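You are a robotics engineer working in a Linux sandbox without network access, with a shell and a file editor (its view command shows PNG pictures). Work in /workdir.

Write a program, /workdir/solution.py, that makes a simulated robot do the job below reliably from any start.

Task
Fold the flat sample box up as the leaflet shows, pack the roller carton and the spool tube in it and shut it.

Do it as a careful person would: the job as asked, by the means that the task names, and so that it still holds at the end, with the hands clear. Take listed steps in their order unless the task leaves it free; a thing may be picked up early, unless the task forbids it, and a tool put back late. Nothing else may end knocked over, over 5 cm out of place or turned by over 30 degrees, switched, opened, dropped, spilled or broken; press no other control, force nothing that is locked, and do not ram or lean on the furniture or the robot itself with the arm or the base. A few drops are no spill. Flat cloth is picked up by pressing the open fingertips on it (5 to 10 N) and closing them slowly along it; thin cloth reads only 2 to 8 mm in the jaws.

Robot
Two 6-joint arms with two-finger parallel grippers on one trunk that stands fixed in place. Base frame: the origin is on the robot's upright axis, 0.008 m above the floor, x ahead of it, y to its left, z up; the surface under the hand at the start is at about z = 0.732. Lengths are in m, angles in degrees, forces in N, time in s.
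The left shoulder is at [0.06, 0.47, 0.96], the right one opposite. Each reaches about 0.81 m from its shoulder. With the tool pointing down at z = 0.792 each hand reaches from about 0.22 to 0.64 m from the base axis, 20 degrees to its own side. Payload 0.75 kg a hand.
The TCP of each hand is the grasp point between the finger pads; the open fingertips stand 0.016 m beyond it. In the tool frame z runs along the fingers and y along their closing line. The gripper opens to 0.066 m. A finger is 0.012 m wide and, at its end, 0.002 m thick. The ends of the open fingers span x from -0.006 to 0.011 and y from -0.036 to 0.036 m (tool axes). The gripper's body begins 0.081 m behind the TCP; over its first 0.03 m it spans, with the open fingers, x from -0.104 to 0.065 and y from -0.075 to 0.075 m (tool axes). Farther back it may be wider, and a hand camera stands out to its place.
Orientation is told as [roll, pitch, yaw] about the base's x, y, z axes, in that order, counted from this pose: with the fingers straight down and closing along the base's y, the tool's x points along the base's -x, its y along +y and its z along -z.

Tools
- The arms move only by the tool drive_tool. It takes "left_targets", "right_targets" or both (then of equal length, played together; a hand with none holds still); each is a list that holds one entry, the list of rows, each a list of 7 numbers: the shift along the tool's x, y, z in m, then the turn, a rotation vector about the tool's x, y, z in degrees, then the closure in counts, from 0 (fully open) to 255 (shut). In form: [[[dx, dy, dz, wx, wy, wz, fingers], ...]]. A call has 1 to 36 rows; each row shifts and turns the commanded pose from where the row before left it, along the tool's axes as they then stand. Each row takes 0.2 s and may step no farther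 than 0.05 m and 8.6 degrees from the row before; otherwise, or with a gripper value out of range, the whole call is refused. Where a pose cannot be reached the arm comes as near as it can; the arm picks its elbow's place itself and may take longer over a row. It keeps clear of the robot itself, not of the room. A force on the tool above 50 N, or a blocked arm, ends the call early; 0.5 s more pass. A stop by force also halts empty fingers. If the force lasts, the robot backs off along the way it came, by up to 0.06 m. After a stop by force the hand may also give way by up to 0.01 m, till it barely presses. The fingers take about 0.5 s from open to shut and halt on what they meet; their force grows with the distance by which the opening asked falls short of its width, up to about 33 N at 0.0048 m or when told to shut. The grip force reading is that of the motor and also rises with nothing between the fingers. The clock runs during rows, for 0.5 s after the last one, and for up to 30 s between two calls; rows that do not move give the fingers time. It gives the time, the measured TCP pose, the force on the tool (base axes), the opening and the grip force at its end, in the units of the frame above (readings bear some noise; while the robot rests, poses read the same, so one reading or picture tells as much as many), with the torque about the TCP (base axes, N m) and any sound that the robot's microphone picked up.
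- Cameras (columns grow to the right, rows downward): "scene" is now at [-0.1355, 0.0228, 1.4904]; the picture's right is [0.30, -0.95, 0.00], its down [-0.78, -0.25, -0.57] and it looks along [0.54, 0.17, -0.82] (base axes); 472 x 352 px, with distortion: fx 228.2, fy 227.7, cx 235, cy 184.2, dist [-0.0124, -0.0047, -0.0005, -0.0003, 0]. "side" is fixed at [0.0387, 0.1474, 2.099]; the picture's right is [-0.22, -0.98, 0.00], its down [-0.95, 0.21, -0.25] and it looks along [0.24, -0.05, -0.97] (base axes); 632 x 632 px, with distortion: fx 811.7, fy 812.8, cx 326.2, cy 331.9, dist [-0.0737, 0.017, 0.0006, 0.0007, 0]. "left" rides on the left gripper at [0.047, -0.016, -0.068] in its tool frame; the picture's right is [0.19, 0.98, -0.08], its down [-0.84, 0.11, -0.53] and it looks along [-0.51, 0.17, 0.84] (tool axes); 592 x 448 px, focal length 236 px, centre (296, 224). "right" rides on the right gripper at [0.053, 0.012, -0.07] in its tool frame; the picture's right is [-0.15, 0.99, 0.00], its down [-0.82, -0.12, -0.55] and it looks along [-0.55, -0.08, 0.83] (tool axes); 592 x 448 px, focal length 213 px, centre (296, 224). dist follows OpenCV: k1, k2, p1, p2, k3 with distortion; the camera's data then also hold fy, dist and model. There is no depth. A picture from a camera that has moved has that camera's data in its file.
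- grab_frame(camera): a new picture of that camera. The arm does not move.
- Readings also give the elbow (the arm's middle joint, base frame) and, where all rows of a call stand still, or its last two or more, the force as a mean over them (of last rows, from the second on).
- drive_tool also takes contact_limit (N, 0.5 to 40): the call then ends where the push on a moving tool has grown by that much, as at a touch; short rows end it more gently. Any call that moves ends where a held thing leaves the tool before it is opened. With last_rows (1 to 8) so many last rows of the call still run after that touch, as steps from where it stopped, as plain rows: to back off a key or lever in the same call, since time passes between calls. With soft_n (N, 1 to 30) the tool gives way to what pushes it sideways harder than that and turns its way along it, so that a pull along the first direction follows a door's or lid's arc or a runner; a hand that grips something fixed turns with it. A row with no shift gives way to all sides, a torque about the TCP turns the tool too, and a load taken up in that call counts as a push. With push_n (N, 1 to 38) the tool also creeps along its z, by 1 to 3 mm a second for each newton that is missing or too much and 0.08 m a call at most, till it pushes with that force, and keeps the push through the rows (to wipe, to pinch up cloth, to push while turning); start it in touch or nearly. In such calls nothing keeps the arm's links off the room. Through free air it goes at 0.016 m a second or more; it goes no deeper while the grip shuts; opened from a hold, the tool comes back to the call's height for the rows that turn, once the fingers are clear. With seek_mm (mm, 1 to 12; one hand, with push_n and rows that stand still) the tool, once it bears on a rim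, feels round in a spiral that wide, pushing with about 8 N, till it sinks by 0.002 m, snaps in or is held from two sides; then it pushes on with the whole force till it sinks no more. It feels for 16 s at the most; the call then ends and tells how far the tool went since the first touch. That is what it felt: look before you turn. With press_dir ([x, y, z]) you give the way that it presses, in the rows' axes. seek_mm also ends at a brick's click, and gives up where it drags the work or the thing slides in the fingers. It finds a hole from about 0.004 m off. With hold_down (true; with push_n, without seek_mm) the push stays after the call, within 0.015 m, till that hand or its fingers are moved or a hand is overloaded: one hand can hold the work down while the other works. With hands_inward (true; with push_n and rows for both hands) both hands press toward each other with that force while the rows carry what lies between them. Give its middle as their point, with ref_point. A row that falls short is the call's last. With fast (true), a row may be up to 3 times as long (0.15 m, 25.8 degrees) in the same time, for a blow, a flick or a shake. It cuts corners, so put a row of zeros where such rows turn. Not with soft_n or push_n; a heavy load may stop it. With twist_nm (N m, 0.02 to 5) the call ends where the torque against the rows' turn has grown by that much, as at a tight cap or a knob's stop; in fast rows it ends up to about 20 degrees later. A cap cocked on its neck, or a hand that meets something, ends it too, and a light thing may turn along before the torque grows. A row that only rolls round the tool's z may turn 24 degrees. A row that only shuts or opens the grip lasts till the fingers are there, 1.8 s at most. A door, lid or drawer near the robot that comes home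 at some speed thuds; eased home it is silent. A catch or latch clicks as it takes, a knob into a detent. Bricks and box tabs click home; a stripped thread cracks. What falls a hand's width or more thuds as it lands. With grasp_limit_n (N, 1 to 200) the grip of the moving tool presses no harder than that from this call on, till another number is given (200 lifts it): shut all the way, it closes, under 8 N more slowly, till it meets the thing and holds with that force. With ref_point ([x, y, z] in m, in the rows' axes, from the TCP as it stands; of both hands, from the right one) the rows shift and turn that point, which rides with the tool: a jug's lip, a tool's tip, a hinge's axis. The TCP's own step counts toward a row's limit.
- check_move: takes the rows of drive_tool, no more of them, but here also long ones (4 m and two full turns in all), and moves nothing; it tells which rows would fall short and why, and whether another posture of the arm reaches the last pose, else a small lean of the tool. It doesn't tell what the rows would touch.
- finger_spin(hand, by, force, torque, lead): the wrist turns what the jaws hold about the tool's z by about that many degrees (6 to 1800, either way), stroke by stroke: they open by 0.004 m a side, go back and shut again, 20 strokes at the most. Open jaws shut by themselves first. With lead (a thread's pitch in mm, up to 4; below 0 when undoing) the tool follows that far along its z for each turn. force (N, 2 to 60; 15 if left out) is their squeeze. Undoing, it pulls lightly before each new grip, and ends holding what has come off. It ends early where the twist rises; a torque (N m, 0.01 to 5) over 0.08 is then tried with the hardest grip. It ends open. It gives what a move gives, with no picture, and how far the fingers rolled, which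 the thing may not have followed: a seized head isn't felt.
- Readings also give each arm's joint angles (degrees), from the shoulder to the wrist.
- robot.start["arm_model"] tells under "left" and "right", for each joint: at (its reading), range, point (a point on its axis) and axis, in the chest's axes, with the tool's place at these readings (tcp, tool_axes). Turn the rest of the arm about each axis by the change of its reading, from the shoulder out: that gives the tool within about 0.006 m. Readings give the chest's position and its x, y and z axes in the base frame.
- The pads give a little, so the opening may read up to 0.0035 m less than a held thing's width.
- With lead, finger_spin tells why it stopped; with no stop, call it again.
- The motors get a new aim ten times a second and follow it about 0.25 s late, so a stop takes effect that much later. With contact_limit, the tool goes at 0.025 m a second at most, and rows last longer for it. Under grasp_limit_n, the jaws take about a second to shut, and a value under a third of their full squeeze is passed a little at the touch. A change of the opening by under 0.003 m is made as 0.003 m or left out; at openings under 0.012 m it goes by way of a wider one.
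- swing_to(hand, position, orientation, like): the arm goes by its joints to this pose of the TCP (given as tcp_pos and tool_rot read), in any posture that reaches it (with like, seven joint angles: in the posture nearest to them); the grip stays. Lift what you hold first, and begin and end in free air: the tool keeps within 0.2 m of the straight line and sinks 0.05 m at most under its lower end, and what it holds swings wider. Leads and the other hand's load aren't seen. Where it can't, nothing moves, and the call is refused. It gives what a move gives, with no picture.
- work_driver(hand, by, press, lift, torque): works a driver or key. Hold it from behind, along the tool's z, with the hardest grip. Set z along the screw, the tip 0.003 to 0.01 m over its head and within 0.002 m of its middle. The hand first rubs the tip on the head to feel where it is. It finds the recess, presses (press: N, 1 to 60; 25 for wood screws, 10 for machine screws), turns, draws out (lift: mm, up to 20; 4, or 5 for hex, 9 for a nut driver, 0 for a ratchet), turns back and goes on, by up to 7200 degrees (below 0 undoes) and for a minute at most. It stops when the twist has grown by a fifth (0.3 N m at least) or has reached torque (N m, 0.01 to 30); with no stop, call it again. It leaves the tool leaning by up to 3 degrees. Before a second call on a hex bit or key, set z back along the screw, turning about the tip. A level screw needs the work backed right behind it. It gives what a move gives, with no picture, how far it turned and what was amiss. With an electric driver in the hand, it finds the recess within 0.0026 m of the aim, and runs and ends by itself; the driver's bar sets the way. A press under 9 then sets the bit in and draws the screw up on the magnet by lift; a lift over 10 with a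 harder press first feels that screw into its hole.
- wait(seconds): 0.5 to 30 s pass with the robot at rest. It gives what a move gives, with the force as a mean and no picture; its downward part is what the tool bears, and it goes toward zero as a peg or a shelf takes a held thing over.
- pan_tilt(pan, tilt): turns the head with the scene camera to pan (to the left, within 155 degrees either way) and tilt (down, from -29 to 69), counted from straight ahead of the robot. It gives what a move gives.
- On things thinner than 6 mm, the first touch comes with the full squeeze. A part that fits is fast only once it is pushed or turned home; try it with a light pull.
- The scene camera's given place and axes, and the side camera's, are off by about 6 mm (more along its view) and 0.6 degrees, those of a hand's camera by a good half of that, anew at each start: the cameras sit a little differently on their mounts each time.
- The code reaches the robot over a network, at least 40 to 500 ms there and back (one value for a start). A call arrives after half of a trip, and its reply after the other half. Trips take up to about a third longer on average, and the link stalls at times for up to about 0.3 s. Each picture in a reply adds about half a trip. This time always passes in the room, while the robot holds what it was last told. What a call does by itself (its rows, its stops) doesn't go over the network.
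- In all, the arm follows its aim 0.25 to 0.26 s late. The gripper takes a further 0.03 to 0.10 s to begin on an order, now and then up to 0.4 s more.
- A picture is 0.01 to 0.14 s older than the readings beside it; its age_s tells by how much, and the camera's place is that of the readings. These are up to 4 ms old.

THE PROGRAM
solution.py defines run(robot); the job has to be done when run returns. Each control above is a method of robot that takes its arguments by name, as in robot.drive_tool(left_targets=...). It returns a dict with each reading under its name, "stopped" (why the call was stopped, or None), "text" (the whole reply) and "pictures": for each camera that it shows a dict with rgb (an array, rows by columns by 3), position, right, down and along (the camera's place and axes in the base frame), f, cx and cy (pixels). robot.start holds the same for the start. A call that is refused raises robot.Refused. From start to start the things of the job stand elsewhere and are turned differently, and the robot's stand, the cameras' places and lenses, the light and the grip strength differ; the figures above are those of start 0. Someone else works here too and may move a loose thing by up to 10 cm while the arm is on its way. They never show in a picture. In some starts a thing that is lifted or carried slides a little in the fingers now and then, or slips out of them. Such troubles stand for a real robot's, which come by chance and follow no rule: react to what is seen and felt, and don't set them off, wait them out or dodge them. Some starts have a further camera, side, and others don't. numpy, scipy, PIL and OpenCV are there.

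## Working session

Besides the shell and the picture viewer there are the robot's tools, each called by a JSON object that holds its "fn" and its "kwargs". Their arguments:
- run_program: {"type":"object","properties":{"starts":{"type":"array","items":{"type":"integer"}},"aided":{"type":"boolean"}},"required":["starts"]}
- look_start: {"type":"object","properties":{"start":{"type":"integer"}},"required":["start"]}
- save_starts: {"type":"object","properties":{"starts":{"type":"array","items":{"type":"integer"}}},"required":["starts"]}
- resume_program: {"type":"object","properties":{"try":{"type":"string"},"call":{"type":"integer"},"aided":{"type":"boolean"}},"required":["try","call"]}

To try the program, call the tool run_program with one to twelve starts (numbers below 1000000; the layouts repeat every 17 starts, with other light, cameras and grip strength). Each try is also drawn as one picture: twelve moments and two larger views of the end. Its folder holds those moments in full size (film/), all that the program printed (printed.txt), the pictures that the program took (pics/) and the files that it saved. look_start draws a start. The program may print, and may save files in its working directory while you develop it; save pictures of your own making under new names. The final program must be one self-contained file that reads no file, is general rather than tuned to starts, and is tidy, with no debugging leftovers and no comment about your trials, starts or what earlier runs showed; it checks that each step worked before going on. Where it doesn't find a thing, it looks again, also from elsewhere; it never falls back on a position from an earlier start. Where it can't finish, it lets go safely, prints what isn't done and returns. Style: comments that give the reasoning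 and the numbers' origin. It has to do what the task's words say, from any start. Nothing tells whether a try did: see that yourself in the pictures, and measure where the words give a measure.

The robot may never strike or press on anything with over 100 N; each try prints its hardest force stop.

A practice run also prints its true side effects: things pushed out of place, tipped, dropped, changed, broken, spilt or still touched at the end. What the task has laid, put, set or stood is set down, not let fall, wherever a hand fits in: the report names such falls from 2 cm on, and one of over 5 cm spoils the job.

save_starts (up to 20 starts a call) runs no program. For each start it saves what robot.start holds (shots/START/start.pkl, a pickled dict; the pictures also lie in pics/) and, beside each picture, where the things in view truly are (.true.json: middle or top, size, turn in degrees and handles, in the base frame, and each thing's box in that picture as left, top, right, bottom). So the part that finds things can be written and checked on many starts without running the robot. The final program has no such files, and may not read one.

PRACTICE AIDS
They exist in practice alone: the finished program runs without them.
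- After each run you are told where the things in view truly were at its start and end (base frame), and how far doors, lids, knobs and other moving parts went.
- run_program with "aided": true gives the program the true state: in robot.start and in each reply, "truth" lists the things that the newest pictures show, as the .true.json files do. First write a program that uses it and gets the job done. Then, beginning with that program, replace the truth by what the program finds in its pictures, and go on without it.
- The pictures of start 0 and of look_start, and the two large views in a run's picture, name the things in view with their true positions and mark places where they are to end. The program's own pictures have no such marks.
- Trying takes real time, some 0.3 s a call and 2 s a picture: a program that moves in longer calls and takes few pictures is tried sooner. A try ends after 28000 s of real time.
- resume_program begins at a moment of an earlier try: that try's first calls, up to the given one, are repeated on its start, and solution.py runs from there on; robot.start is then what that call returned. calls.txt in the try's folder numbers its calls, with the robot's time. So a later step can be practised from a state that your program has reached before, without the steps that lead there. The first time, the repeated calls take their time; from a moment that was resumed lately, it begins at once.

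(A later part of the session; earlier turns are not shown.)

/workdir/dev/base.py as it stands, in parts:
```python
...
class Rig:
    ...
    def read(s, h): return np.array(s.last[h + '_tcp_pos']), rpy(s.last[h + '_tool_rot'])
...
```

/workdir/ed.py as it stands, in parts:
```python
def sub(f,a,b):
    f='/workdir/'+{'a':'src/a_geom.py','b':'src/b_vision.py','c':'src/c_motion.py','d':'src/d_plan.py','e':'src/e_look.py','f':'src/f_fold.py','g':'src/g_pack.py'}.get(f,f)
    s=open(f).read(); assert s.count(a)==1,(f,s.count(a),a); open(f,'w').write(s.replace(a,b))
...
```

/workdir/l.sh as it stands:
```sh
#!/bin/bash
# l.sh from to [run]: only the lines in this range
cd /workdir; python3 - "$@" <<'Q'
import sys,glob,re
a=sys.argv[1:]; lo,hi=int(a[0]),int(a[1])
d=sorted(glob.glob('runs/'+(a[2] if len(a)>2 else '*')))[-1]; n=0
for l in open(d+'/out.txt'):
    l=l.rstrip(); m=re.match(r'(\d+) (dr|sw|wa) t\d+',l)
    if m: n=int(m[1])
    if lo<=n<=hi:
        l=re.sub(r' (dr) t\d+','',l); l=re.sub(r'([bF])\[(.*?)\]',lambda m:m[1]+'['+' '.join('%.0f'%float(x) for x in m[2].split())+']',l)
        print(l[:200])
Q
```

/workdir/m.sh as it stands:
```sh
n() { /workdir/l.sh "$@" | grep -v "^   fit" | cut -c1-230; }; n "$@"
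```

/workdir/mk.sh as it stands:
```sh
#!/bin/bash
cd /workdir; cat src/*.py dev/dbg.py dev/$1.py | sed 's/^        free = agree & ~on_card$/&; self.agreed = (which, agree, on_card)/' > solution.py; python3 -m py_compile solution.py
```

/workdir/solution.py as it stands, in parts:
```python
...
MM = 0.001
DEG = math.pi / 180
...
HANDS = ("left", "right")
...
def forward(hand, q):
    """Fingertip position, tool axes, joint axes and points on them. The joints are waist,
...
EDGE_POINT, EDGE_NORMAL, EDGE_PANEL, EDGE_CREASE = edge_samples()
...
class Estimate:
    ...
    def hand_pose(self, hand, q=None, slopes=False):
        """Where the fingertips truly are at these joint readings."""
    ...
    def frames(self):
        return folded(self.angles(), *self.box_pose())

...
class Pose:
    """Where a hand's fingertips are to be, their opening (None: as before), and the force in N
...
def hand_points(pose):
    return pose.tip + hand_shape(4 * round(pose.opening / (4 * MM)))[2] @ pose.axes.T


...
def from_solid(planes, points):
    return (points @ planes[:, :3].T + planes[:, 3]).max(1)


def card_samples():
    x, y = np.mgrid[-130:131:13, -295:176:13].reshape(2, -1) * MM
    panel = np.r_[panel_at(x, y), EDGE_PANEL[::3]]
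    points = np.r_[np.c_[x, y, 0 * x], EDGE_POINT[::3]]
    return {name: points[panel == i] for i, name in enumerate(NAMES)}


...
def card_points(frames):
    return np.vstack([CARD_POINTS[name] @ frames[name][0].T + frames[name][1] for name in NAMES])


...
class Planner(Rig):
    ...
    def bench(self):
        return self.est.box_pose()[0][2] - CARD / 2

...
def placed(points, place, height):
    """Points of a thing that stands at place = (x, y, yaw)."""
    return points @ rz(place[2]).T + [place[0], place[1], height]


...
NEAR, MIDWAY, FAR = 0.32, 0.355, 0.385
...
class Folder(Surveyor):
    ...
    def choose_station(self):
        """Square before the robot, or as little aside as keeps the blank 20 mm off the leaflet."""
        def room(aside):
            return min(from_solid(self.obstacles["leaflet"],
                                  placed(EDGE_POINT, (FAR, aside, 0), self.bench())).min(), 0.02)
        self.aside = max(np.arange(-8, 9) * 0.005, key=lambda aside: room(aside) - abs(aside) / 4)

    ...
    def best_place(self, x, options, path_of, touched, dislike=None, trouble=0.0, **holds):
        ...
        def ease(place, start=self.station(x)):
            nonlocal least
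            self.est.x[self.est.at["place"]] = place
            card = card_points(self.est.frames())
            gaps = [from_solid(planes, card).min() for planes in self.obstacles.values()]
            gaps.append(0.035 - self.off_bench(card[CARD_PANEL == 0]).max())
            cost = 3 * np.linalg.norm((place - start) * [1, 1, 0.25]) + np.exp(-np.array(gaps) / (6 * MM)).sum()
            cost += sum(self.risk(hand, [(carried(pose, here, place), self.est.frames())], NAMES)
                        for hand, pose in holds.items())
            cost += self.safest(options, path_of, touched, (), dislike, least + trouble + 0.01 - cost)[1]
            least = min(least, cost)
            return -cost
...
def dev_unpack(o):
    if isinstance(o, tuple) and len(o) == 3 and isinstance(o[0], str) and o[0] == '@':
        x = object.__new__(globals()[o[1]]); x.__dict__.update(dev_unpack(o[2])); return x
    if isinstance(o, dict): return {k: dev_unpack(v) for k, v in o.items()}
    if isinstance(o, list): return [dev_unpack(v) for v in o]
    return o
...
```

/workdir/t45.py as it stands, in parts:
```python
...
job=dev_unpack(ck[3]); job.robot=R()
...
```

```bash
cd /workdir && cat src/g_pack.py; cat ed.py
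```

```text
# ---------------------------------------------------------------- packing and shutting

OVER_WALLS = 0.064       # the lift that clears the 51 mm walls, with the loaded arm's sag


def other_item(name):
    return next(item for item in ITEMS if item != name)


def outside(frames, panel, x, y):
    """A point (mm, as on the flat blank) of a panel's outer face, and the way out from it."""
    R, t = frames[panel]
    return t + R @ [x * MM, y * MM, -CARD / 2], -R[:, 2]


def spanning(first, second, flip, roll):
    """The pose with one fingertip on each of two faces. The fingers point as far down as they
    can, and are then rolled about the line between their tips."""
    closing = unit(second[0] - first[0])
    along = rot(roll * DEG * closing) @ unit(closing * closing[2] - EZ)
    # A finger's end is 10 mm wide, so one corner touches before its middle does.
    a, b = (p + n * 5 * MM * abs(n @ np.cross(closing, along)) for p, n in (first, second))
    closing = unit(b - a)
    axes = aimed(along - closing * (along @ closing), flip * closing)
    return Pose((a + b) / 2 - 3.4 * MM * axes[:, 0], axes, np.linalg.norm(b - a))


class Job(Folder):
    """Packs the folded box and shuts it, and runs the steps in their order."""

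    def grips(self, hand, name):
        return abs(self.est.opening[hand] - ITEMS[name][1]) < 0.007

    def carry(self, name, goals, costs, height, lift, offsets=(0,)):
        """Takes an item across its width and sets it down at the best of these places. Taken at
        an offset (mm) from its middle, it turns in the fingers till one end drags."""
        width = ITEMS[name][1]

        def pose(flip, lean, tilt, along, spare, place, level, opening=None):
            opening = opening or min(width + spare * MM, OPEN)
            above = 6 + 5 * abs(math.sin(lean * DEG)) + opening / MM / 3 * abs(math.sin(tilt * DEG))
            return on_panel((rz(place[2]), np.array([*place[:2], level])), (along, 0, above),
                            rx(tilt * DEG) @ ry(lean * DEG) @ aimed(-EZ, flip * EY), opening)

        def path(hand, grip, goal):
            """At full stretch the shoulder's motor cannot lift. So the item is drawn in as it
            rises, which takes 0.023 off that load with each cm."""
            place, level = self.items[name]
            first = pose(*grip, place, level)
            load = abs(weight_torques(hand, inverse(hand, first.tip, first.axes))[1])
            drawn = place + unit((SHOULDER[hand] - first.tip) * [1, 1, 0]) * max(load - 1.67, 0) / 2.3
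            # The last half of the way is broadside on, so that an item that falls cannot bridge two walls.
            shift, across = planned + wrap(goal - planned) - drawn, rz(goal[2])[:, 1]
            broadside = shift @ across * across
            way = [drawn + k * broadside + min(2 * k, 1) * (shift - broadside) for k in np.linspace(0, 1, 5)]
            return [first, pose(*grip, drawn, level + 0.025), *(pose(*grip, at, self.bench() + lift) for at in way),
                    pose(*grip, goal, height, width + 0.01)]

        def awkward(grip):
            """The plainer a grip the better, and no fingertip is to come down on the other item."""
            _, lean, tilt, along, spare = grip
            span = placed(np.linspace((along * MM, -0.5, 0), (along * MM, 0.5, 0), 9)
                          * [1, width + (spare + 8) * MM, 1], *self.items[name])
            gap = clearance(self.corners(other_item(name)), span)
            return abs(lean) / 200 + abs(tilt) / 12 + abs(along) / 50 + (24 - spare) / 20 + math.exp(-gap / (2 * MM))

        def taking(hand, grip):
            """The jaws need room both open and shut, or they could take a wall with the item."""
            poses = [(pose(*grip, *self.items[name], opening), frames) for opening in (None, width)]
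            return self.risk(hand, poses, (name, "bottom"), (), 4) + awkward(grip)
        for _ in range(4):
            if self.roll[name]:
                raise Cramped("the " + name + " stands on edge")
            frames, planned = self.est.frames(), self.items[name][0]
            grips = list(itertools.product(FLIPS, (0, -15, 15, -30, 30, -37, 37, -45, 45),
                                           (0, -10, 10), offsets, (24, 13)))
            grips = {h: sorted((taking(h, g), g) for g in grips) for h in HANDS}
            ways = [(h, g, k, turn) for h in HANDS for cost, g in grips[h][:30] if cost < 2.5
                    for k in range(len(goals)) for turn in (0, math.pi)]
            hand, grip, k, turn = self.choose(
                "carry the " + name, ways,
                lambda h, g, k, turn: [(p, frames) for p in path(h, g, goals[k] + [0, 0, turn])],
                (name, "bottom"), dislike=lambda _, g, k, turn: awkward(g) + costs[k], limit=3.5)
            self.take_turn(hand)
            self.travel(hand, pose(*grip, *self.items[name], OPEN).back(0.09))
            if self.still_there(name, hand, planned) and taking(hand, grip) < 4:
                self.move(0.06, rest=2, **{hand: [pose(*grip, *self.items[name]).but(up * EZ) for up in (0.05, 0.028)]})
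                if self.still_there(name, hand, planned):
                    break
        else:
            raise Stuck("the " + name + " is not where it was")
        first, *rest = path(hand, grip, goals[k] + [0, 0, turn])
        self.move(0.04, rest=1, **{hand: [first.but(0.024 * EZ), first]})
        # Light card, so a light grip: 8 N carries it with a wide margin.
        self.move(0.05, rest=8, grasp_limit_n=8, **{hand: first.but(opening=SHUT)})
        try:
            for leg, speed in ((rest[:2], 0.05), (rest[2:-1], 0.1), (rest[-1:], 0.05)):
                if not self.grips(hand, name):
                    raise Stuck("the " + name + " is not in the fingers")
                self.move(speed, rest=1, go_on=0, **{hand: [p.but(opening=SHUT) for p in leg]})
        finally:
            self.put_item(name, np.array([*self.tip(hand)[:2], goals[k][2]]))
        self.withdraw(hand, lift + 0.01, width + 0.01)

    def still_there(self, name, hand, planned):
        """Looks at an item, and for the other, from above; if it has gone, seeks it. Where one
        of its ends is out of view, its place along itself stays as it was."""
        before, roll, view = self.items[name][0], self.roll[name], self.view(hand)
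        self.find_item(other_item(name), view, in_passing=True)
        shown = self.find_item(name, view)
        if not shown:
            self.park(hand)
            self.locate(name)
            return False
        place = self.items[name][0]
        place[2] = planned[2] + wrap(2 * (place[2] - planned[2])) / 2
        along = rz(place[2])[:, 0]
        if shown < 0.8 and abs((place - before) @ along) < 0.025:
            place -= (place - before) @ along * along
        self.put_item(name, place)
        return bool(roll) == bool(self.roll[name]) and (abs(place - planned) < [0.02, 0.02, 15 * DEG]).all()

    def set_aside(self, name, zone):
        """Puts an item on a free spot of the bench, outside this outline and in easy reach."""
        edge, place = rim(item_corners(name)[[0, 2, 6, 4]], 6, 0)[0], self.items[name][0]
        spots = np.mgrid[0.26:0.7:0.02, -0.1:0.6:0.02, 0:math.pi:30 * DEG].reshape(3, -1).T
        points = np.array([placed(edge, spot, self.bench()) for spot in spots])
        reach = np.linalg.norm(spots[:, :2] - SHOULDER["left"][:2], axis=1)
        room = np.min([clearance(zone, points), clearance(self.corners(other_item(name)), points),
                       -self.off_bench(points).max(1), points[..., 0].min(1) - 0.2, reach - 0.2,
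                       [from_solid(self.obstacles["leaflet"], p).min() - 0.04 for p in points]], 0)
        cost = (10 * np.maximum(0.05 - room, 0) + np.linalg.norm(spots[:, :2] - place[:2], axis=1)
                + 3 * np.maximum(reach - 0.54, 0))
        some = np.argsort(cost)[np.r_[:16, 16:256:8]]
        lift = OVER_WALLS if self.locked else 0.032
        self.carry(name, spots[some], 5 * (cost[some] - cost.min()), self.bench(), lift, (0, -22, 22))
        self.locate(name)

    def fetch(self, name):
        """An item that is only just in reach cannot be taken far; it is first brought nearer."""
        try:
            self.set_aside(name, card_points(self.est.frames()))
        except Cramped:
            self.drag(name)

    def beside(self, name):
        """How far to the left of an item's middle the nearest wall or other item stands."""
        place, level = self.items[name]
        points = np.r_[card_points(self.est.frames()), wires(self.corners(other_item(name)))]
        x, y, z = ((points - [*place[:2], level]) @ rz(place[2])).T
        return min(y[(abs(x) < 0.03) & (abs(z - 0.035) < 0.02)], key=abs, default=np.inf)

    def drag(self, name):
        """An item that cannot be gripped is drawn with one fingertip on its top: out from beside
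        a wall, or else nearer. The jaws open meanwhile, so that the other finger keeps the wall
        from coming along. An item on edge is drawn sideways, which lays it down."""
        length, width, _ = ITEMS[name]
        neighbour = self.beside(name)
        hemmed = abs(neighbour) < width / 2 + 0.03           # the room that an open finger needs
        sideways, far = hemmed or self.roll[name], 8 + 0.6 * width / MM if hemmed else 50

        def pose(hand, flip, lean, end, drawn=0):
            corners, (along, across, _) = self.corners(name), rz(self.items[name][0][2]).T
            point = corners[corners[:, 2] > corners[:, 2].max() - MM].mean(0) + 0.32 * end * length * along
            back = neighbour * across if hemmed else point - SHOULDER[hand]
            back = back @ across * across if sideways else back
            return on_panel((rz(math.atan2(back[1], back[0])), point), (-drawn, 0, 2),
                            ry(-lean * DEG) @ aimed(-EZ, flip * EX), (13 + drawn) * MM, -flip)
        hand, *way = self.choose(
            "reach the " + name, itertools.product(HANDS, FLIPS, (22, 30, 40, 50), (0,) if sideways else (1, -1)),
            lambda *way: [(pose(*way, drawn), self.est.frames()) for drawn in (0, far)], (name,),
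            dislike=lambda hand, flip, lean, end: 0.2 * (hand != self.busy) + lean / 100)
        self.take_turn(hand)
        self.travel(hand, pose(hand, *way).back(0.07).but(opening=OPEN))
        if self.still_there(name, hand, self.items[name][0]):
            first = pose(hand, *way)
            self.move(0.05, grasp_limit_n=HARD, **{hand: [first.back(0.04), first]})
            self.move(0.03, push_n=5, press_dir=(-first.axes[2]).tolist(),
                      **{hand: [first] * 6 + [pose(hand, *way, far)]})
            self.arms[hand].restart(self.est.joints[hand])        # the push has moved the command
            self.withdraw(hand)
            self.locate(name)

    def make_room(self):
        """Moves the items out of the way that the blank will take."""
        self.choose_station()
        # The hand that raises the front needs 60 mm of clear bench before the inner wall's edge.
        needed = np.r_[EDGE_POINT, brick((20, 90), (235,), (0,))]
        zone = np.vstack([placed(EDGE_POINT, self.place(), 0)]
                         + [placed(needed, self.station(x), 0) for x in (NEAR, FAR)])
        for name in [*ITEMS] * 2:
            if clearance(zone, placed(rim(item_corners(name)[[0, 2, 6, 4]], 6, 0)[0], *self.items[name])) < 0.015:
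                try:
                    self.set_aside(name, zone)
                except Cramped:
                    self.fetch(name)

    def first_side(self):
        self.calibrate("right", [(0.32, 15, 0), (0.24, 30, 60)])
        for hand, s in (("right", 1), ("left", -1)):
            self.calibrate(hand, [(0.2, 30, 90 * s), (0.21, 45, -30 * s), (0.21, 15, 150 * s)])
        self.raise_side(2)

    def second_side(self):
        """The blank now lies where the rest is done, so the arms' errors are taken there too."""
        for hand in (self.busy, other(self.busy)):
            s = 1 if hand == "right" else -1
            self.calibrate(hand, [(0.2, 0, -30 * s), (0.2, 15, 90 * s)])
        self.raise_side(1)

    def pack(self, name, y, leeway):
        """Lays an item across the box at y (mm), clear of where the wings and the flap will come
        down. One that has slipped out of the fingers is taken up again, wherever it has fallen."""
        for rounds_left in (3, 2, 1, 0):
            middle, axes = self.est.box_pose()
            goal, laid = np.array([*(middle + y * MM * axes[:, 1])[:2], self.place()[2]]), True
            try:
                self.carry(name, [goal], [0], self.bench() + CARD, OVER_WALLS)
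            except Cramped:
                laid = False
                self.fetch(name)
            self.inspect(self.busy, 0)
            if not self.find_item(name, self.view(self.busy)):
                self.locate(name)
            middle, axes = self.est.box_pose()
            corners = (self.corners(name) - middle) @ axes / MM
            inside = (abs(corners - [0, -5, 0]) < [77, 61, 30]).all() and abs(corners[:, 1].mean() - y) < leeway
            if inside and (laid or not rounds_left):
                self.packed_at = corners[:, 1].mean()
                return
        raise Stuck("the " + name + " does not lie flat in the box")

    def on_wing(self, s, flip, roll, back, lid, wing, squeeze=0):
        """One fingertip on the lid and the other on a wing, near its free edge."""
        frames = self.shape(back=back, lid=lid, **{"wing+": wing, "wing-": wing})
        pose = spanning(outside(frames, "lid", s * (56 - wing / 4), -222),
                        outside(frames, "wing+" if s > 0 else "wing-", s * 111, -222), flip, s * roll)
        return pose.but(push=frames["bottom"][0] @ [-s * squeeze, 0, 0] + 2.5 * frames["lid"][0][:, 2]), frames

    def tuck_wings(self):
        """The wings pass inside the sides only while both are pushed past square, and that has
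        to be done while the lid is still steep. The hands' pushes cancel, so the box stays put."""
        goal = self.station(MIDWAY, -18)
        self.bring(goal, 6)
        _, hold, goal = self.take_side(["side-"], ["left"], goal, places=(20,), back=86, lid=36)
        self.slide("left", goal)
        self.move(0.05, left=hold(90).but(push=press(15)))

        # The wings meet the sides once the lid has leant over by 44 degrees. At much less than 35,
        # the finger's push would be too level, and would shove the box once that is let go.
        upright = 90 - 0.4 * max(self.est.angle("lid"), 0)        # a soft lid leaves the back wall behind
        leant, slack = 125 - upright, KEEPS * WING_BEND - 15

        def rise(flip, last_roll):
            back, lid = self.est.angle("back"), self.est.angle("lid")
            stages = np.linspace((back, lid), (upright, leant), 6)
            return [self.on_wing(1, flip, np.interp(b + l, (45, 85, 108), (72, 58, last_roll)), b, l, slack)
                    for b, l in stages]
        # Back wall, lid, wings, and the push on the wings.
        squeeze = [(upright, leant, slack), (upright, leant - 1, 73, 1), (upright, leant - 3, 88, 3),
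                   (upright, leant - 3, 101, 5), (upright, leant + 8, 101, 5), (88, 52, 101, 5), (89, 58, 101, 5)]
        touched = ("lid", "wing+", "wing-")
        _, *far = self.choose("raise the lid", itertools.product(["right"], FLIPS, (45, 55, 35)),
                              lambda _, *way: rise(*way) + [self.on_wing(1, *way, 90, 62, 100)], touched,
                              dislike=lambda _, flip, roll: abs(roll - 50) / 100)
        self.travel("right", rise(*far)[0][0].back(0.025), touched)
        self.look(*HANDS)
        path = [pose for pose, _ in rise(*far)]
        for crease, angle in (("back", upright - 2), ("lid", leant + 2), ("back ear+", 89), ("back ear-", 89)):
            self.est.expect(crease, angle, 6)
        self.move(0.05, right=path)
        self.withdraw("left", 0.07, 0.024)
        _, *near = self.choose("reach the near wing", itertools.product(["left"], FLIPS, (5, -5, 15)),
                               lambda _, *way: [self.on_wing(-1, *way, *s) for s in squeeze[::3]],
                               touched, self.on_wing(1, *far, *squeeze[3])[:1])
        self.travel("left", self.on_wing(-1, *near, *squeeze[0])[0].back(0.04), touched)
        self.look(*HANDS, doubt=5)

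        def together(*stages):
            self.move(0.03, rest=1, right=[self.on_wing(1, *far, *s)[0] for s in stages],
                      left=[self.on_wing(-1, *near, *s)[0] for s in stages])
        together(*squeeze)
        # Wings that sit on the sides hold the hands up, or else spread and slip out from under them.
        left, right = (self.lag(hand) @ self.est.box_pose()[1] for hand in HANDS)
        if min(left[2], right[2]) > 0.007 or left[0] - right[0] > 0.016:
            for crease, angle in (("back", 48), ("lid", 30), ("wing+", 40), ("wing-", 40)):
                self.est.expect(crease, angle, 10)
            raise Stuck("a wing sits on a side")
        together((90, 63, 98, 5), (90, 63, 70))
        for crease, angle in (("back", 89), ("wing+", 87), ("wing-", 87), ("back ear+", 90), ("back ear-", 90)):
            self.est.expect(crease, angle, 3)
        # On a smooth bench the sloping lid drives the box forward, by up to 30 mm, and stays higher.
        self.est.x[self.est.at["place"][:2]] += 0.01 * self.est.box_pose()[1][:2, 1]
        self.est.expect("lid", 61, 6)
        self.withdraw("left")

    def on_lid(self, flip, roll, lid, newtons):
        """The second finger comes down on the front wall, so the lid ends flush with that."""
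        frames = self.shape(back=90, lid=lid)
        return spanning(outside(frames, "lid", 0, -235), outside(frames, "lid", 0, -268),
                        flip, roll).but(push=press(newtons))

    def tuck_flap(self):
        """One finger lowers the lid while the other holds the flap past square. The right hand
        takes that push from behind the back wall."""
        def shape(lid, flap):
            return self.shape(back=90, lid=lid, flap=flap)

        def on_flap(flip, roll, lid, flap, squeeze=0, depth=26):
            frames = shape(lid, flap)
            pose = spanning(outside(frames, "lid", 0, -215), outside(frames, "flap", 0, -260.3 - depth), flip, roll)
            return pose.but(push=frames["bottom"][0] @ [0, -squeeze, -3 - 3 * (lid > 70)])

        def behind(flip, roll, newtons=0):
            frames = self.shape(back=90)
            return spanning(outside(frames, "back", -28, -108), outside(frames, "back", 28, -108),
                            flip, roll).but(push=newtons * frames["bottom"][0][:, 1])
        lid = self.est.angle("lid")
        _, *way = self.choose("tuck the flap in", itertools.product(["left"], FLIPS, (0, -15, 15, -30, 30)),
                              lambda _, *way: [(on_flap(*way, *s), shape(*s)) for s in ((lid, 50), (77, 103))], NAMES,
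                              [self.aim("right")], lambda _, flip, roll: abs(roll) / 200)
        self.travel("left", on_flap(*way, lid, 50).but(0.04 * EZ))
        self.look("scene", "left", doubt=12)
        self.require(back=72, lid=50)
        lid = max(self.est.angle("lid") + self.est.angle("back") - 90, 62)
        self.move(0.04, left=[on_flap(*way, lid, 50).but(up * EZ) for up in (0.035, 0)])
        self.withdraw("right")
        _, *prop = self.choose("back the box", itertools.product(["right"], FLIPS, (50, 40, 60)),
                               lambda _, *prop: [(behind(*prop), self.shape(back=90))], NAMES, [self.aim("left")])
        self.travel("right", behind(*prop).back(0.03))
        self.look("scene", *HANDS, doubt=6)
        self.move(0.04, right=behind(*prop))
        stages = [(lid, 80, 4), (lid + 1, 103, 7), (70, 103, 7), (77, 101, 7)]
        self.move(0.03, left=[on_flap(*way, *s) for s in stages], right=[behind(*prop, s[2] + 3) for s in stages])
        self.move(0.03, left=[on_flap(*way, 79, 70, 0, 12), on_flap(*way, 80, 0, 0, 12)], right=behind(*prop, 2))
        self.move(0.03, rest=25, left=[self.on_lid(*way, *s) for s in ((82, 4), (86, 6), (90, 8), (90, 16))],
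                  right=[behind(*prop, newtons) for newtons in (2, 2, 3, 7)])
        self.withdraw("right")

    def press_lid(self):
        lid = min(self.est.angle("lid"), 84)
        _, *way = self.choose("press the lid", itertools.product(["left"], FLIPS, (0, -15, 15)),
                              lambda _, *way: [(self.on_lid(*way, lid, 0), self.shape())], NAMES)
        self.travel("left", self.on_lid(*way, lid, 0).but(0.03 * EZ))
        self.look("left")
        self.move(0.03, rest=25, left=[self.on_lid(*way, *s) for s in ((lid, 4), (90, 8), (90, 20))])

    def shut(self):
        angle = self.est.angle
        for name in ITEMS:
            self.obstacles.pop(name, None)       # they lie below the rim, and go where the box goes
        if angle("back") + angle("lid") < 138:
            # Lying low, the back wall catches under its ears. Nor does a push on a limp lid raise it.
            if angle("back") < 26 or angle("lid") > 30:
                self.bend_wing(1, 65, [{"back": (None, a), "lid": (None, 0)} for a in (88, 75, 65)])
                self.withdraw("left", 0.08)
            if min(angle("wing+"), angle("wing-")) < 40:
                self.fold_wings()
            self.tuck_wings()
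        for _ in range(2):
            # Once the lid is down, a flap or a wing that is not inside can only stick out nearly flat.
            if angle("lid") < 76 or angle("flap") < (70 if angle("lid") < 82 else 35):
                self.tuck_flap()
            else:
                self.press_lid()
            flush = self.lag("left")[2] < 0.004
            self.withdraw("left")
            for crease in CREASES:
                self.est.expect(crease, 89, 6 if hangs_on(crease, "lid") else 1.5)
            self.take_turn("left")
            self.inspect("left", 20, (50, 35, 15))
            if flush and angle("lid") > 86:
                break
        self.require(back=82, lid=80 if flush else 86, flap=35, **{"wing+": 35, "wing-": 35})

    def let_go(self):
        """Sets down an item that is in the fingers, frees both hands and draws them back."""
        for hand in HANDS:
            pose = Pose(*self.est.hand_pose(hand), self.aim(hand).opening)
            if np.linalg.norm(pose.tip - PARKED[hand].tip) < 0.03:
                continue
            if pose.opening == SHUT and any(self.grips(hand, name) and np.linalg.norm(pose.tip[:2] - place[:2]) < 0.02
                                            for name, (place, _) in self.items.items()):
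                with contextlib.suppress(Stuck):
                    self.move(0.03, contact_limit=8, **{hand: pose.but((self.bench() + 0.009 - pose.tip[2]) * EZ)})
            with contextlib.suppress(Stuck):
                self.withdraw(hand, 0.07, min(self.est.opening[hand] + 0.024, OPEN))
            self.swing(hand, self.aim(hand).but(max(self.bench() + 0.16 - self.aim(hand).tip[2], 0.02) * EZ))
            self.swing(hand, PARKED[hand])
        for crease in CREASES:
            if self.est.angle(crease) > 5:
                self.est.expect(crease, self.est.angle(crease), 8)

    def steps(self):
        return [("find the things on the bench", self.survey),
                ("clear the room that the blank needs", self.make_room),
                ("fold up the first side", self.first_side),
                ("fold up the second side", self.second_side),
                ("fold in the back ears", lambda: self.fold_ears("back")),
                ("fold in the front ears", lambda: self.fold_ears("front")),
                ("fold up the front wall", self.raise_front),
                ("roll the front wall over into its slots", self.lock_front),
                ("fold up the back wall", self.raise_back),
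                ("fold in the wings and the flap", self.fold_wings),
                ("pack the roller carton", lambda: self.pack("roller carton", -32, 12)),
                ("pack the spool tube", lambda: self.pack("spool tube", 24, 25)),
                ("shut the lid", self.shut)]

    def attempt(self, step, tries=6):
        """Does a step. After a mishap it lets go, looks at how things stand and tries again.
        Gives the last mishap if the step is still not done."""
        mishap = None
        for _ in range(tries):
            try:
                if mishap and self.bench_edges is not None:
                    self.inspect(self.busy)
                return step()
            except (Stuck, self.robot.Refused) as why:
                mishap = str(why)
                with contextlib.suppress(self.robot.Refused):
                    self.let_go()
        return mishap


def run(robot):
    job = Job(robot)
    steps = job.steps()
    for number, (_, step) in enumerate(steps):
        if mishap := job.attempt(step):
            print(f"Stopped: {mishap}. Not done: {'; '.join(name for name, _ in steps[number:])}.")
            return
    job.let_go()
    print("The box is folded, packed and shut.")
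def sub(f,a,b):
    f='/workdir/'+{'a':'src/a_geom.py','b':'src/b_vision.py','c':'src/c_motion.py','d':'src/d_plan.py','e':'src/e_look.py','f':'src/f_fold.py','g':'src/g_pack.py'}.get(f,f)
    s=open(f).read(); assert s.count(a)==1,(f,s.count(a),a); open(f,'w').write(s.replace(a,b))
def between(f,a,b,new):
    p='/workdir/'+{'d':'src/d_plan.py','e':'src/e_look.py','f':'src/f_fold.py','g':'src/g_pack.py','c':'src/c_motion.py','b':'src/b_vision.py'}[f]; s=open(p).read(); assert s.count(a)==1,a; i=s.index(a); j=s.index(b,i); open(p,'w').write(s[:i]+new+s[j:])
```

```bash
cd /workdir && cat > e1.py <<'EOF'
from ed import *
sub('d','''def card_samples():''','''def from_upright(planes, points):
    """The same for points on the bench that the solid stands on: its underside is no way out."""
    return from_solid(planes[planes[:, 2] > -0.9], points)


def card_samples():''')
sub('f','''            return min(from_solid(self.obstacles["leaflet"],
                                  placed(EDGE_POINT, (FAR, aside, 0), self.bench())).min(), 0.02)''','''            return min(from_upright(self.obstacles["leaflet"],
                                    placed(EDGE_POINT, (FAR, aside, 0), self.bench())).min(), 0.02)''')
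sub('f','gaps = [from_solid(planes, card).min()','gaps = [from_upright(planes, card).min()')
sub('g','[from_solid(self.obstacles["leaflet"], p).min() - 0.04','[from_upright(self.obstacles["leaflet"], p).min() - 0.04')
EOF
python3 e1.py; ./mk.sh full; sed -i 's/from_solid/from_upright/g' t45.py; cd /tmp/w; python3 /workdir/t45.py 077_start90_275
cat > /workdir/t46.py <<'EOF'
import sys,pickle,glob
exec(open('/workdir/solution.py').read())
def say(*a): pass
seen={}
for f in sorted(glob.glob('/workdir/ck/07[57]_start*_*.pkl')):
    st=int(f.split('_')[1][5:]); 
    if st in seen: continue
    ck=pickle.load(open(f,'rb')); job=dev_unpack(ck[3])
    if ck[2]<2: continue
    old=job.aside; job.choose_station()
    seen[st]=(st%17,st,old,job.aside,[round(from_upright(job.obstacles['leaflet'],placed(EDGE_POINT,(FAR,a,0),job.bench())).min()/MM) for a in (old,job.aside)])
for v in sorted(seen.values()): print(v)
EOF
python3 /workdir/t46.py
```

```text
place [ 0.35380073  0.01908753 -0.00789245] aside 0.0 {'leaflet': {'name': 'leaflet', 'centre': [0.509, -0.36, 0.866], 'size': [0.42, 0.193, 0.265], 'yaw': -133.0, 'tilt': 0, 'foot_top_z': [0.733, 0.998]}}
[354.  19.  -0.] {'leaflet': (14, 'wing+'), 'spool tube': (147, 'inner'), 'roller carton': (67, 'side+')} 3575.17 {'wrist': 10, 'deck': -65} {}
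[385.   0.   0.] {'leaflet': (-19, 'wing+'), 'spool tube': (135, 'inner'), 'roller carton': (44, 'side+')} 43.58 {'wrist': 13, 'deck': -30} {}
[409.  48. -12.] {'leaflet': (17, 'wing+'), 'spool tube': (81, 'inner'), 'roller carton': (34, 'side+')} 0.63 {'wrist': 4} {}
[415. -17.  -6.] {'leaflet': (-38, 'wing+'), 'spool tube': (119, 'inner'), 'roller carton': (22, 'side+')} 0.21 {'wrist': 15} {}
{'front': 49, 'top': 22, 'inner': 6, 'back': 0, 'lid': 0, 'flap': -1, 'side+': 78, 'front ear+': 86, 'back ear+': 83, 'wing+': -1, 'side-': 72, 'front ear-': 86, 'back ear-': 87, 'wing-': -1}
(0, 85, np.float64(0.0), np.float64(0.0), [60, 60])
(1, 86, np.float64(0.0), np.float64(0.0), [50, 50])
(2, 87, np.float64(0.0), np.float64(0.0), [71, 71])
(3, 88, np.float64(0.0), np.float64(0.0), [43, 43])
(4, 72, np.float64(0.0), np.float64(0.0), [103, 103])
(4, 89, np.float64(0.0), np.float64(0.0), [104, 104])
(5, 73, np.float64(0.0), np.float64(0.04), [-18, 6])
(5, 90, np.float64(0.0), np.float64(0.04), [-20, 4])
(6, 74, np.float64(0.0), np.float64(0.0), [73, 73])
(6, 91, np.float64(0.0), np.float64(0.0), [70, 70])
(7, 75, np.float64(0.0), np.float64(0.0), [181, 181])
(7, 92, np.float64(0.0), np.float64(0.0), [190, 190])
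(8, 76, np.float64(0.0), np.float64(0.0), [131, 131])
(8, 93, np.float64(0.0), np.float64(0.0), [135, 135])
(9, 77, np.float64(0.0), np.float64(0.0), [76, 76])
(9, 94, np.float64(0.0), np.float64(0.0), [81, 81])
(10, 78, np.float64(0.0), np.float64(0.0), [103, 103])
(11, 79, np.float64(0.0), np.float64(0.0), [75, 75])
(12, 80, np.float64(0.0), np.float64(0.0), [48, 48])
(13, 81, np.float64(0.0), np.float64(0.0), [87, 87])
(14, 82, np.float64(0.0), np.float64(0.0), [95, 95])
(15, 83, np.float64(0.0), np.float64(0.0), [160, 160])
(16, 84, np.float64(0.0), np.float64(0.0), [73, 73])
```

```bash
cd /workdir && python3 t43.py runs/07*_start* runs/06*_start* | grep -v "\[\]"; cat t43.py; grep -n "CHECKPOINT\|MISHAP" runs/075_start77/out.txt
```

```text
runs/075_start77 [(65, 442, [13.0, -2.0, 0.0])]
runs/077_start90 [(276, 327, [12.0, -24.0, 0.0])]
runs/060_start56 [(456, 515, [5.0, -2.0, 0.0])]
runs/065_start62 [(46, 47, [-1.0, -2.0, 0.0])]
import pickle,sys,glob,numpy as np
for d in sys.argv[1:]:
    try: log=pickle.load(open(d+'/log.pkl','rb'))
    except Exception: continue
    last=None; out=[]
    for e in log:
        for t in e[3].get('truth',[]):
            if t['name']=='leaflet':
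                c=np.array(t['centre'])
                if last is not None and np.linalg.norm(c-last[1])>0.0015: out.append((last[0],e[0],np.round((c-last[1])*1000).tolist()))
                last=(e[0],c)
    if last: print(d,out)
19:CHECKPOINT 1 075_start77 18 t35
49:CHECKPOINT 2 075_start77 43 t107
128:CHECKPOINT 3 075_start77 117 t285
197:CHECKPOINT 4 075_start77 177 t430
238:CHECKPOINT 5 075_start77 210 t531
295:CHECKPOINT 6 075_start77 238 t626
329:CHECKPOINT 7 075_start77 258 t679
363:CHECKPOINT 8 075_start77 287 t763
394:CHECKPOINT 9 075_start77 313 t848
576:CHECKPOINT 10 075_start77 385 t1086
616:CHECKPOINT 11 075_start77 400 t1137
656:CHECKPOINT 12 075_start77 415 t1179
704:CHECKPOINT 13 075_start77 454 t1298
```

```bash
cd /workdir && cat > t47.py <<'EOF'
import sys,pickle,glob
exec(open('/workdir/solution.py').read())
def say(*a): pass
for d in sys.argv[2:]:
    log=pickle.load(open(d+'/log.pkl','rb')); job=None; out=[]
    for e in log:
        if e[4]: job=dev_unpack(pickle.loads(e[4]))
        if job is None or 'leaflet' not in job.obstacles: continue
        P=job.obstacles['leaflet']; r=e[3]; g={}
        if e[4]: g['card']=from_upright(P,card_points(job.est.frames())).min()
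        if 'left_tcp_pos' in r and e[1]!='grab_frame':
            for h in HANDS:
                q=np.array(r[h+'_joint angles'])[[0,1,3,4,5,6]]*DEG
                pose=Pose(*job.est.hand_pose(h,q),r[h+'_gripper_width'])
                g[h]=from_solid(P,hand_points(pose)).min()
                pts=forward(h,q)[3]
                g[h+' arm']=from_solid(P,np.r_[np.linspace(pts[1],pts[2],8),np.linspace(pts[2],pts[3],8)]).min()-0.045
        low={k:round(v/MM) for k,v in g.items() if v<float(sys.argv[1])*MM}
        if low: out.append((e[0],low))
    print(d,out[:30])
EOF
cd /tmp/w; python3 /workdir/t47.py 15 /workdir/runs/075_start77 /workdir/runs/060_start56
```

```text
/workdir/runs/075_start77 [(7, {'card': 11}), (8, {'card': 11}), (10, {'card': 8}), (11, {'card': 8}), (13, {'card': 7}), (14, {'card': 7}), (16, {'card': 7}), (17, {'card': 7}), (20, {'card': 7}), (22, {'card': 7}), (30, {'card': 7}), (32, {'card': 7}), (34, {'card': 7}), (42, {'card': 7}), (45, {'card': 7}), (46, {'card': 7}), (48, {'card': 7}), (49, {'card': 7}), (51, {'card': 6}), (52, {'card': 6}), (54, {'card': 6}), (55, {'card': 6}), (57, {'card': 8}), (58, {'card': 8}), (61, {'card': 8}), (62, {'card': 7}), (64, {'card': 8}), (65, {'card': 8}), (67, {'card': 8}), (68, {'card': 8})]
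/workdir/runs/060_start56 [(7, {'card': 10}), (8, {'card': 10}), (10, {'card': 9}), (11, {'card': 9}), (13, {'card': 7}), (14, {'card': 7}), (16, {'card': 8}), (17, {'card': 8}), (20, {'card': 8}), (22, {'card': 8}), (30, {'card': 8}), (33, {'card': 8}), (34, {'card': 8}), (36, {'card': 7}), (37, {'card': 7}), (39, {'card': 7}), (40, {'card': 7}), (42, {'card': 7}), (43, {'card': 7}), (45, {'card': 7}), (46, {'card': 7}), (49, {'card': 7}), (50, {'card': 7}), (52, {'card': 7}), (53, {'card': 7}), (55, {'card': 6}), (56, {'card': 6}), (59, {'card': 6}), (74, {'card': 6}), (75, {'card': 6})]
```

```bash
cd /tmp/w; sed -i 's/if v<float(sys.argv\[1\])\*MM}/if v<(2 if k=="card" else float(sys.argv[1]))*MM}/' /workdir/t47.py; python3 /workdir/t47.py 12 /workdir/runs/075_start* /workdir/runs/077_start* /workdir/runs/060_start56 | cut -c14-400; cd /workdir; ./m.sh 60 117 075_start77 | grep -v "fit " | grep "box\|plan" | cut -c1-170
```

```text
/075_start72 []
  plan lever up a side right 40 side- 1 0 0 |  0s
81 R b[-105 4 15] e[1.3 0.3 -0.6] F[3 4 -2] w66.1 box [465 -134 743] -12 t0
  plan lever up a side right 40 side- 1 0 0 |  0s
96 R b[-100 3 12] e[0.0 -0.8 0.6] F[0 -2 6] w42.8 LEFT 3  box [472 -134 743] -12 t0 side-=44
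98 R b[-104 8 21] e[2.9 4.1 5.2] F[4 5 -2] w66.1 box [477 -134 743] -11 t0 side-=32
  plan take a side right 0.6 side- 1 0 10 |  1s
107 R b[-85 -0 21] e[1.3 2.8 5.7] F[-1 -1 2] w3.9 box [482 -133 743] -12 t0 side-=81
109 wa t262 box [479 -134 743] -12 t0
111 R b[-189 47 19] e[3.6 1.1 3.9] F[-1 -5 4] w2.8 box [387 -57 743] -6 t0Traceback (most recent call last):
  File "/workdir/t47.py", line 5, in <module>
    log=pickle.load(open(d+'/log.pkl','rb')); job=None; out=[]
                    ~~~~^^^^^^^^^^^^^^^^^^^
FileNotFoundError: [Errno 2] No such file or directory: '/workdir/runs/075_start73/log.pkl'
```

```bash
cd /tmp/w; python3 /workdir/t47.py 12 $(ls -d /workdir/runs/07[57]_start* | grep -v 075_start73) /workdir/runs/060_start56 | cut -c14-330 | grep -v "\[\]"; cd /workdir; ./mk.sh full
```

```text
/075_start77 [(105, {'card': -4})]
/077_start73 [(82, {'card': -4}), (83, {'card': -4}), (85, {'card': -4}), (98, {'card': -4}), (99, {'card': -4}), (102, {'card': -9}), (103, {'card': -9}), (105, {'card': -9}), (180, {'card': -6}), (181, {'card': -6}), (184, {'card': -5}), (246, {'card': 0}), (247, {'card': 0}), (249, {'card': 1}), (329, {'card': 1}
/077_start90 [(76, {'card': -5}), (77, {'card': -5}), (79, {'card': -5}), (92, {'card': -6}), (93, {'card': -6}), (96, {'card': -10}), (97, {'card': -10}), (99, {'card': -10}), (172, {'card': -5}), (173, {'card': -5}), (176, {'card': -3}), (284, {'card': -43}), (285, {'card': -43}), (286, {'card': -43}), (299, {'car
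/077_start94 [(103, {'card': 2}), (104, {'card': 2}), (106, {'card': -3}), (107, {'card': -3}), (109, {'card': -3})]
/060_start56 [(95, {'card': -5})]
```

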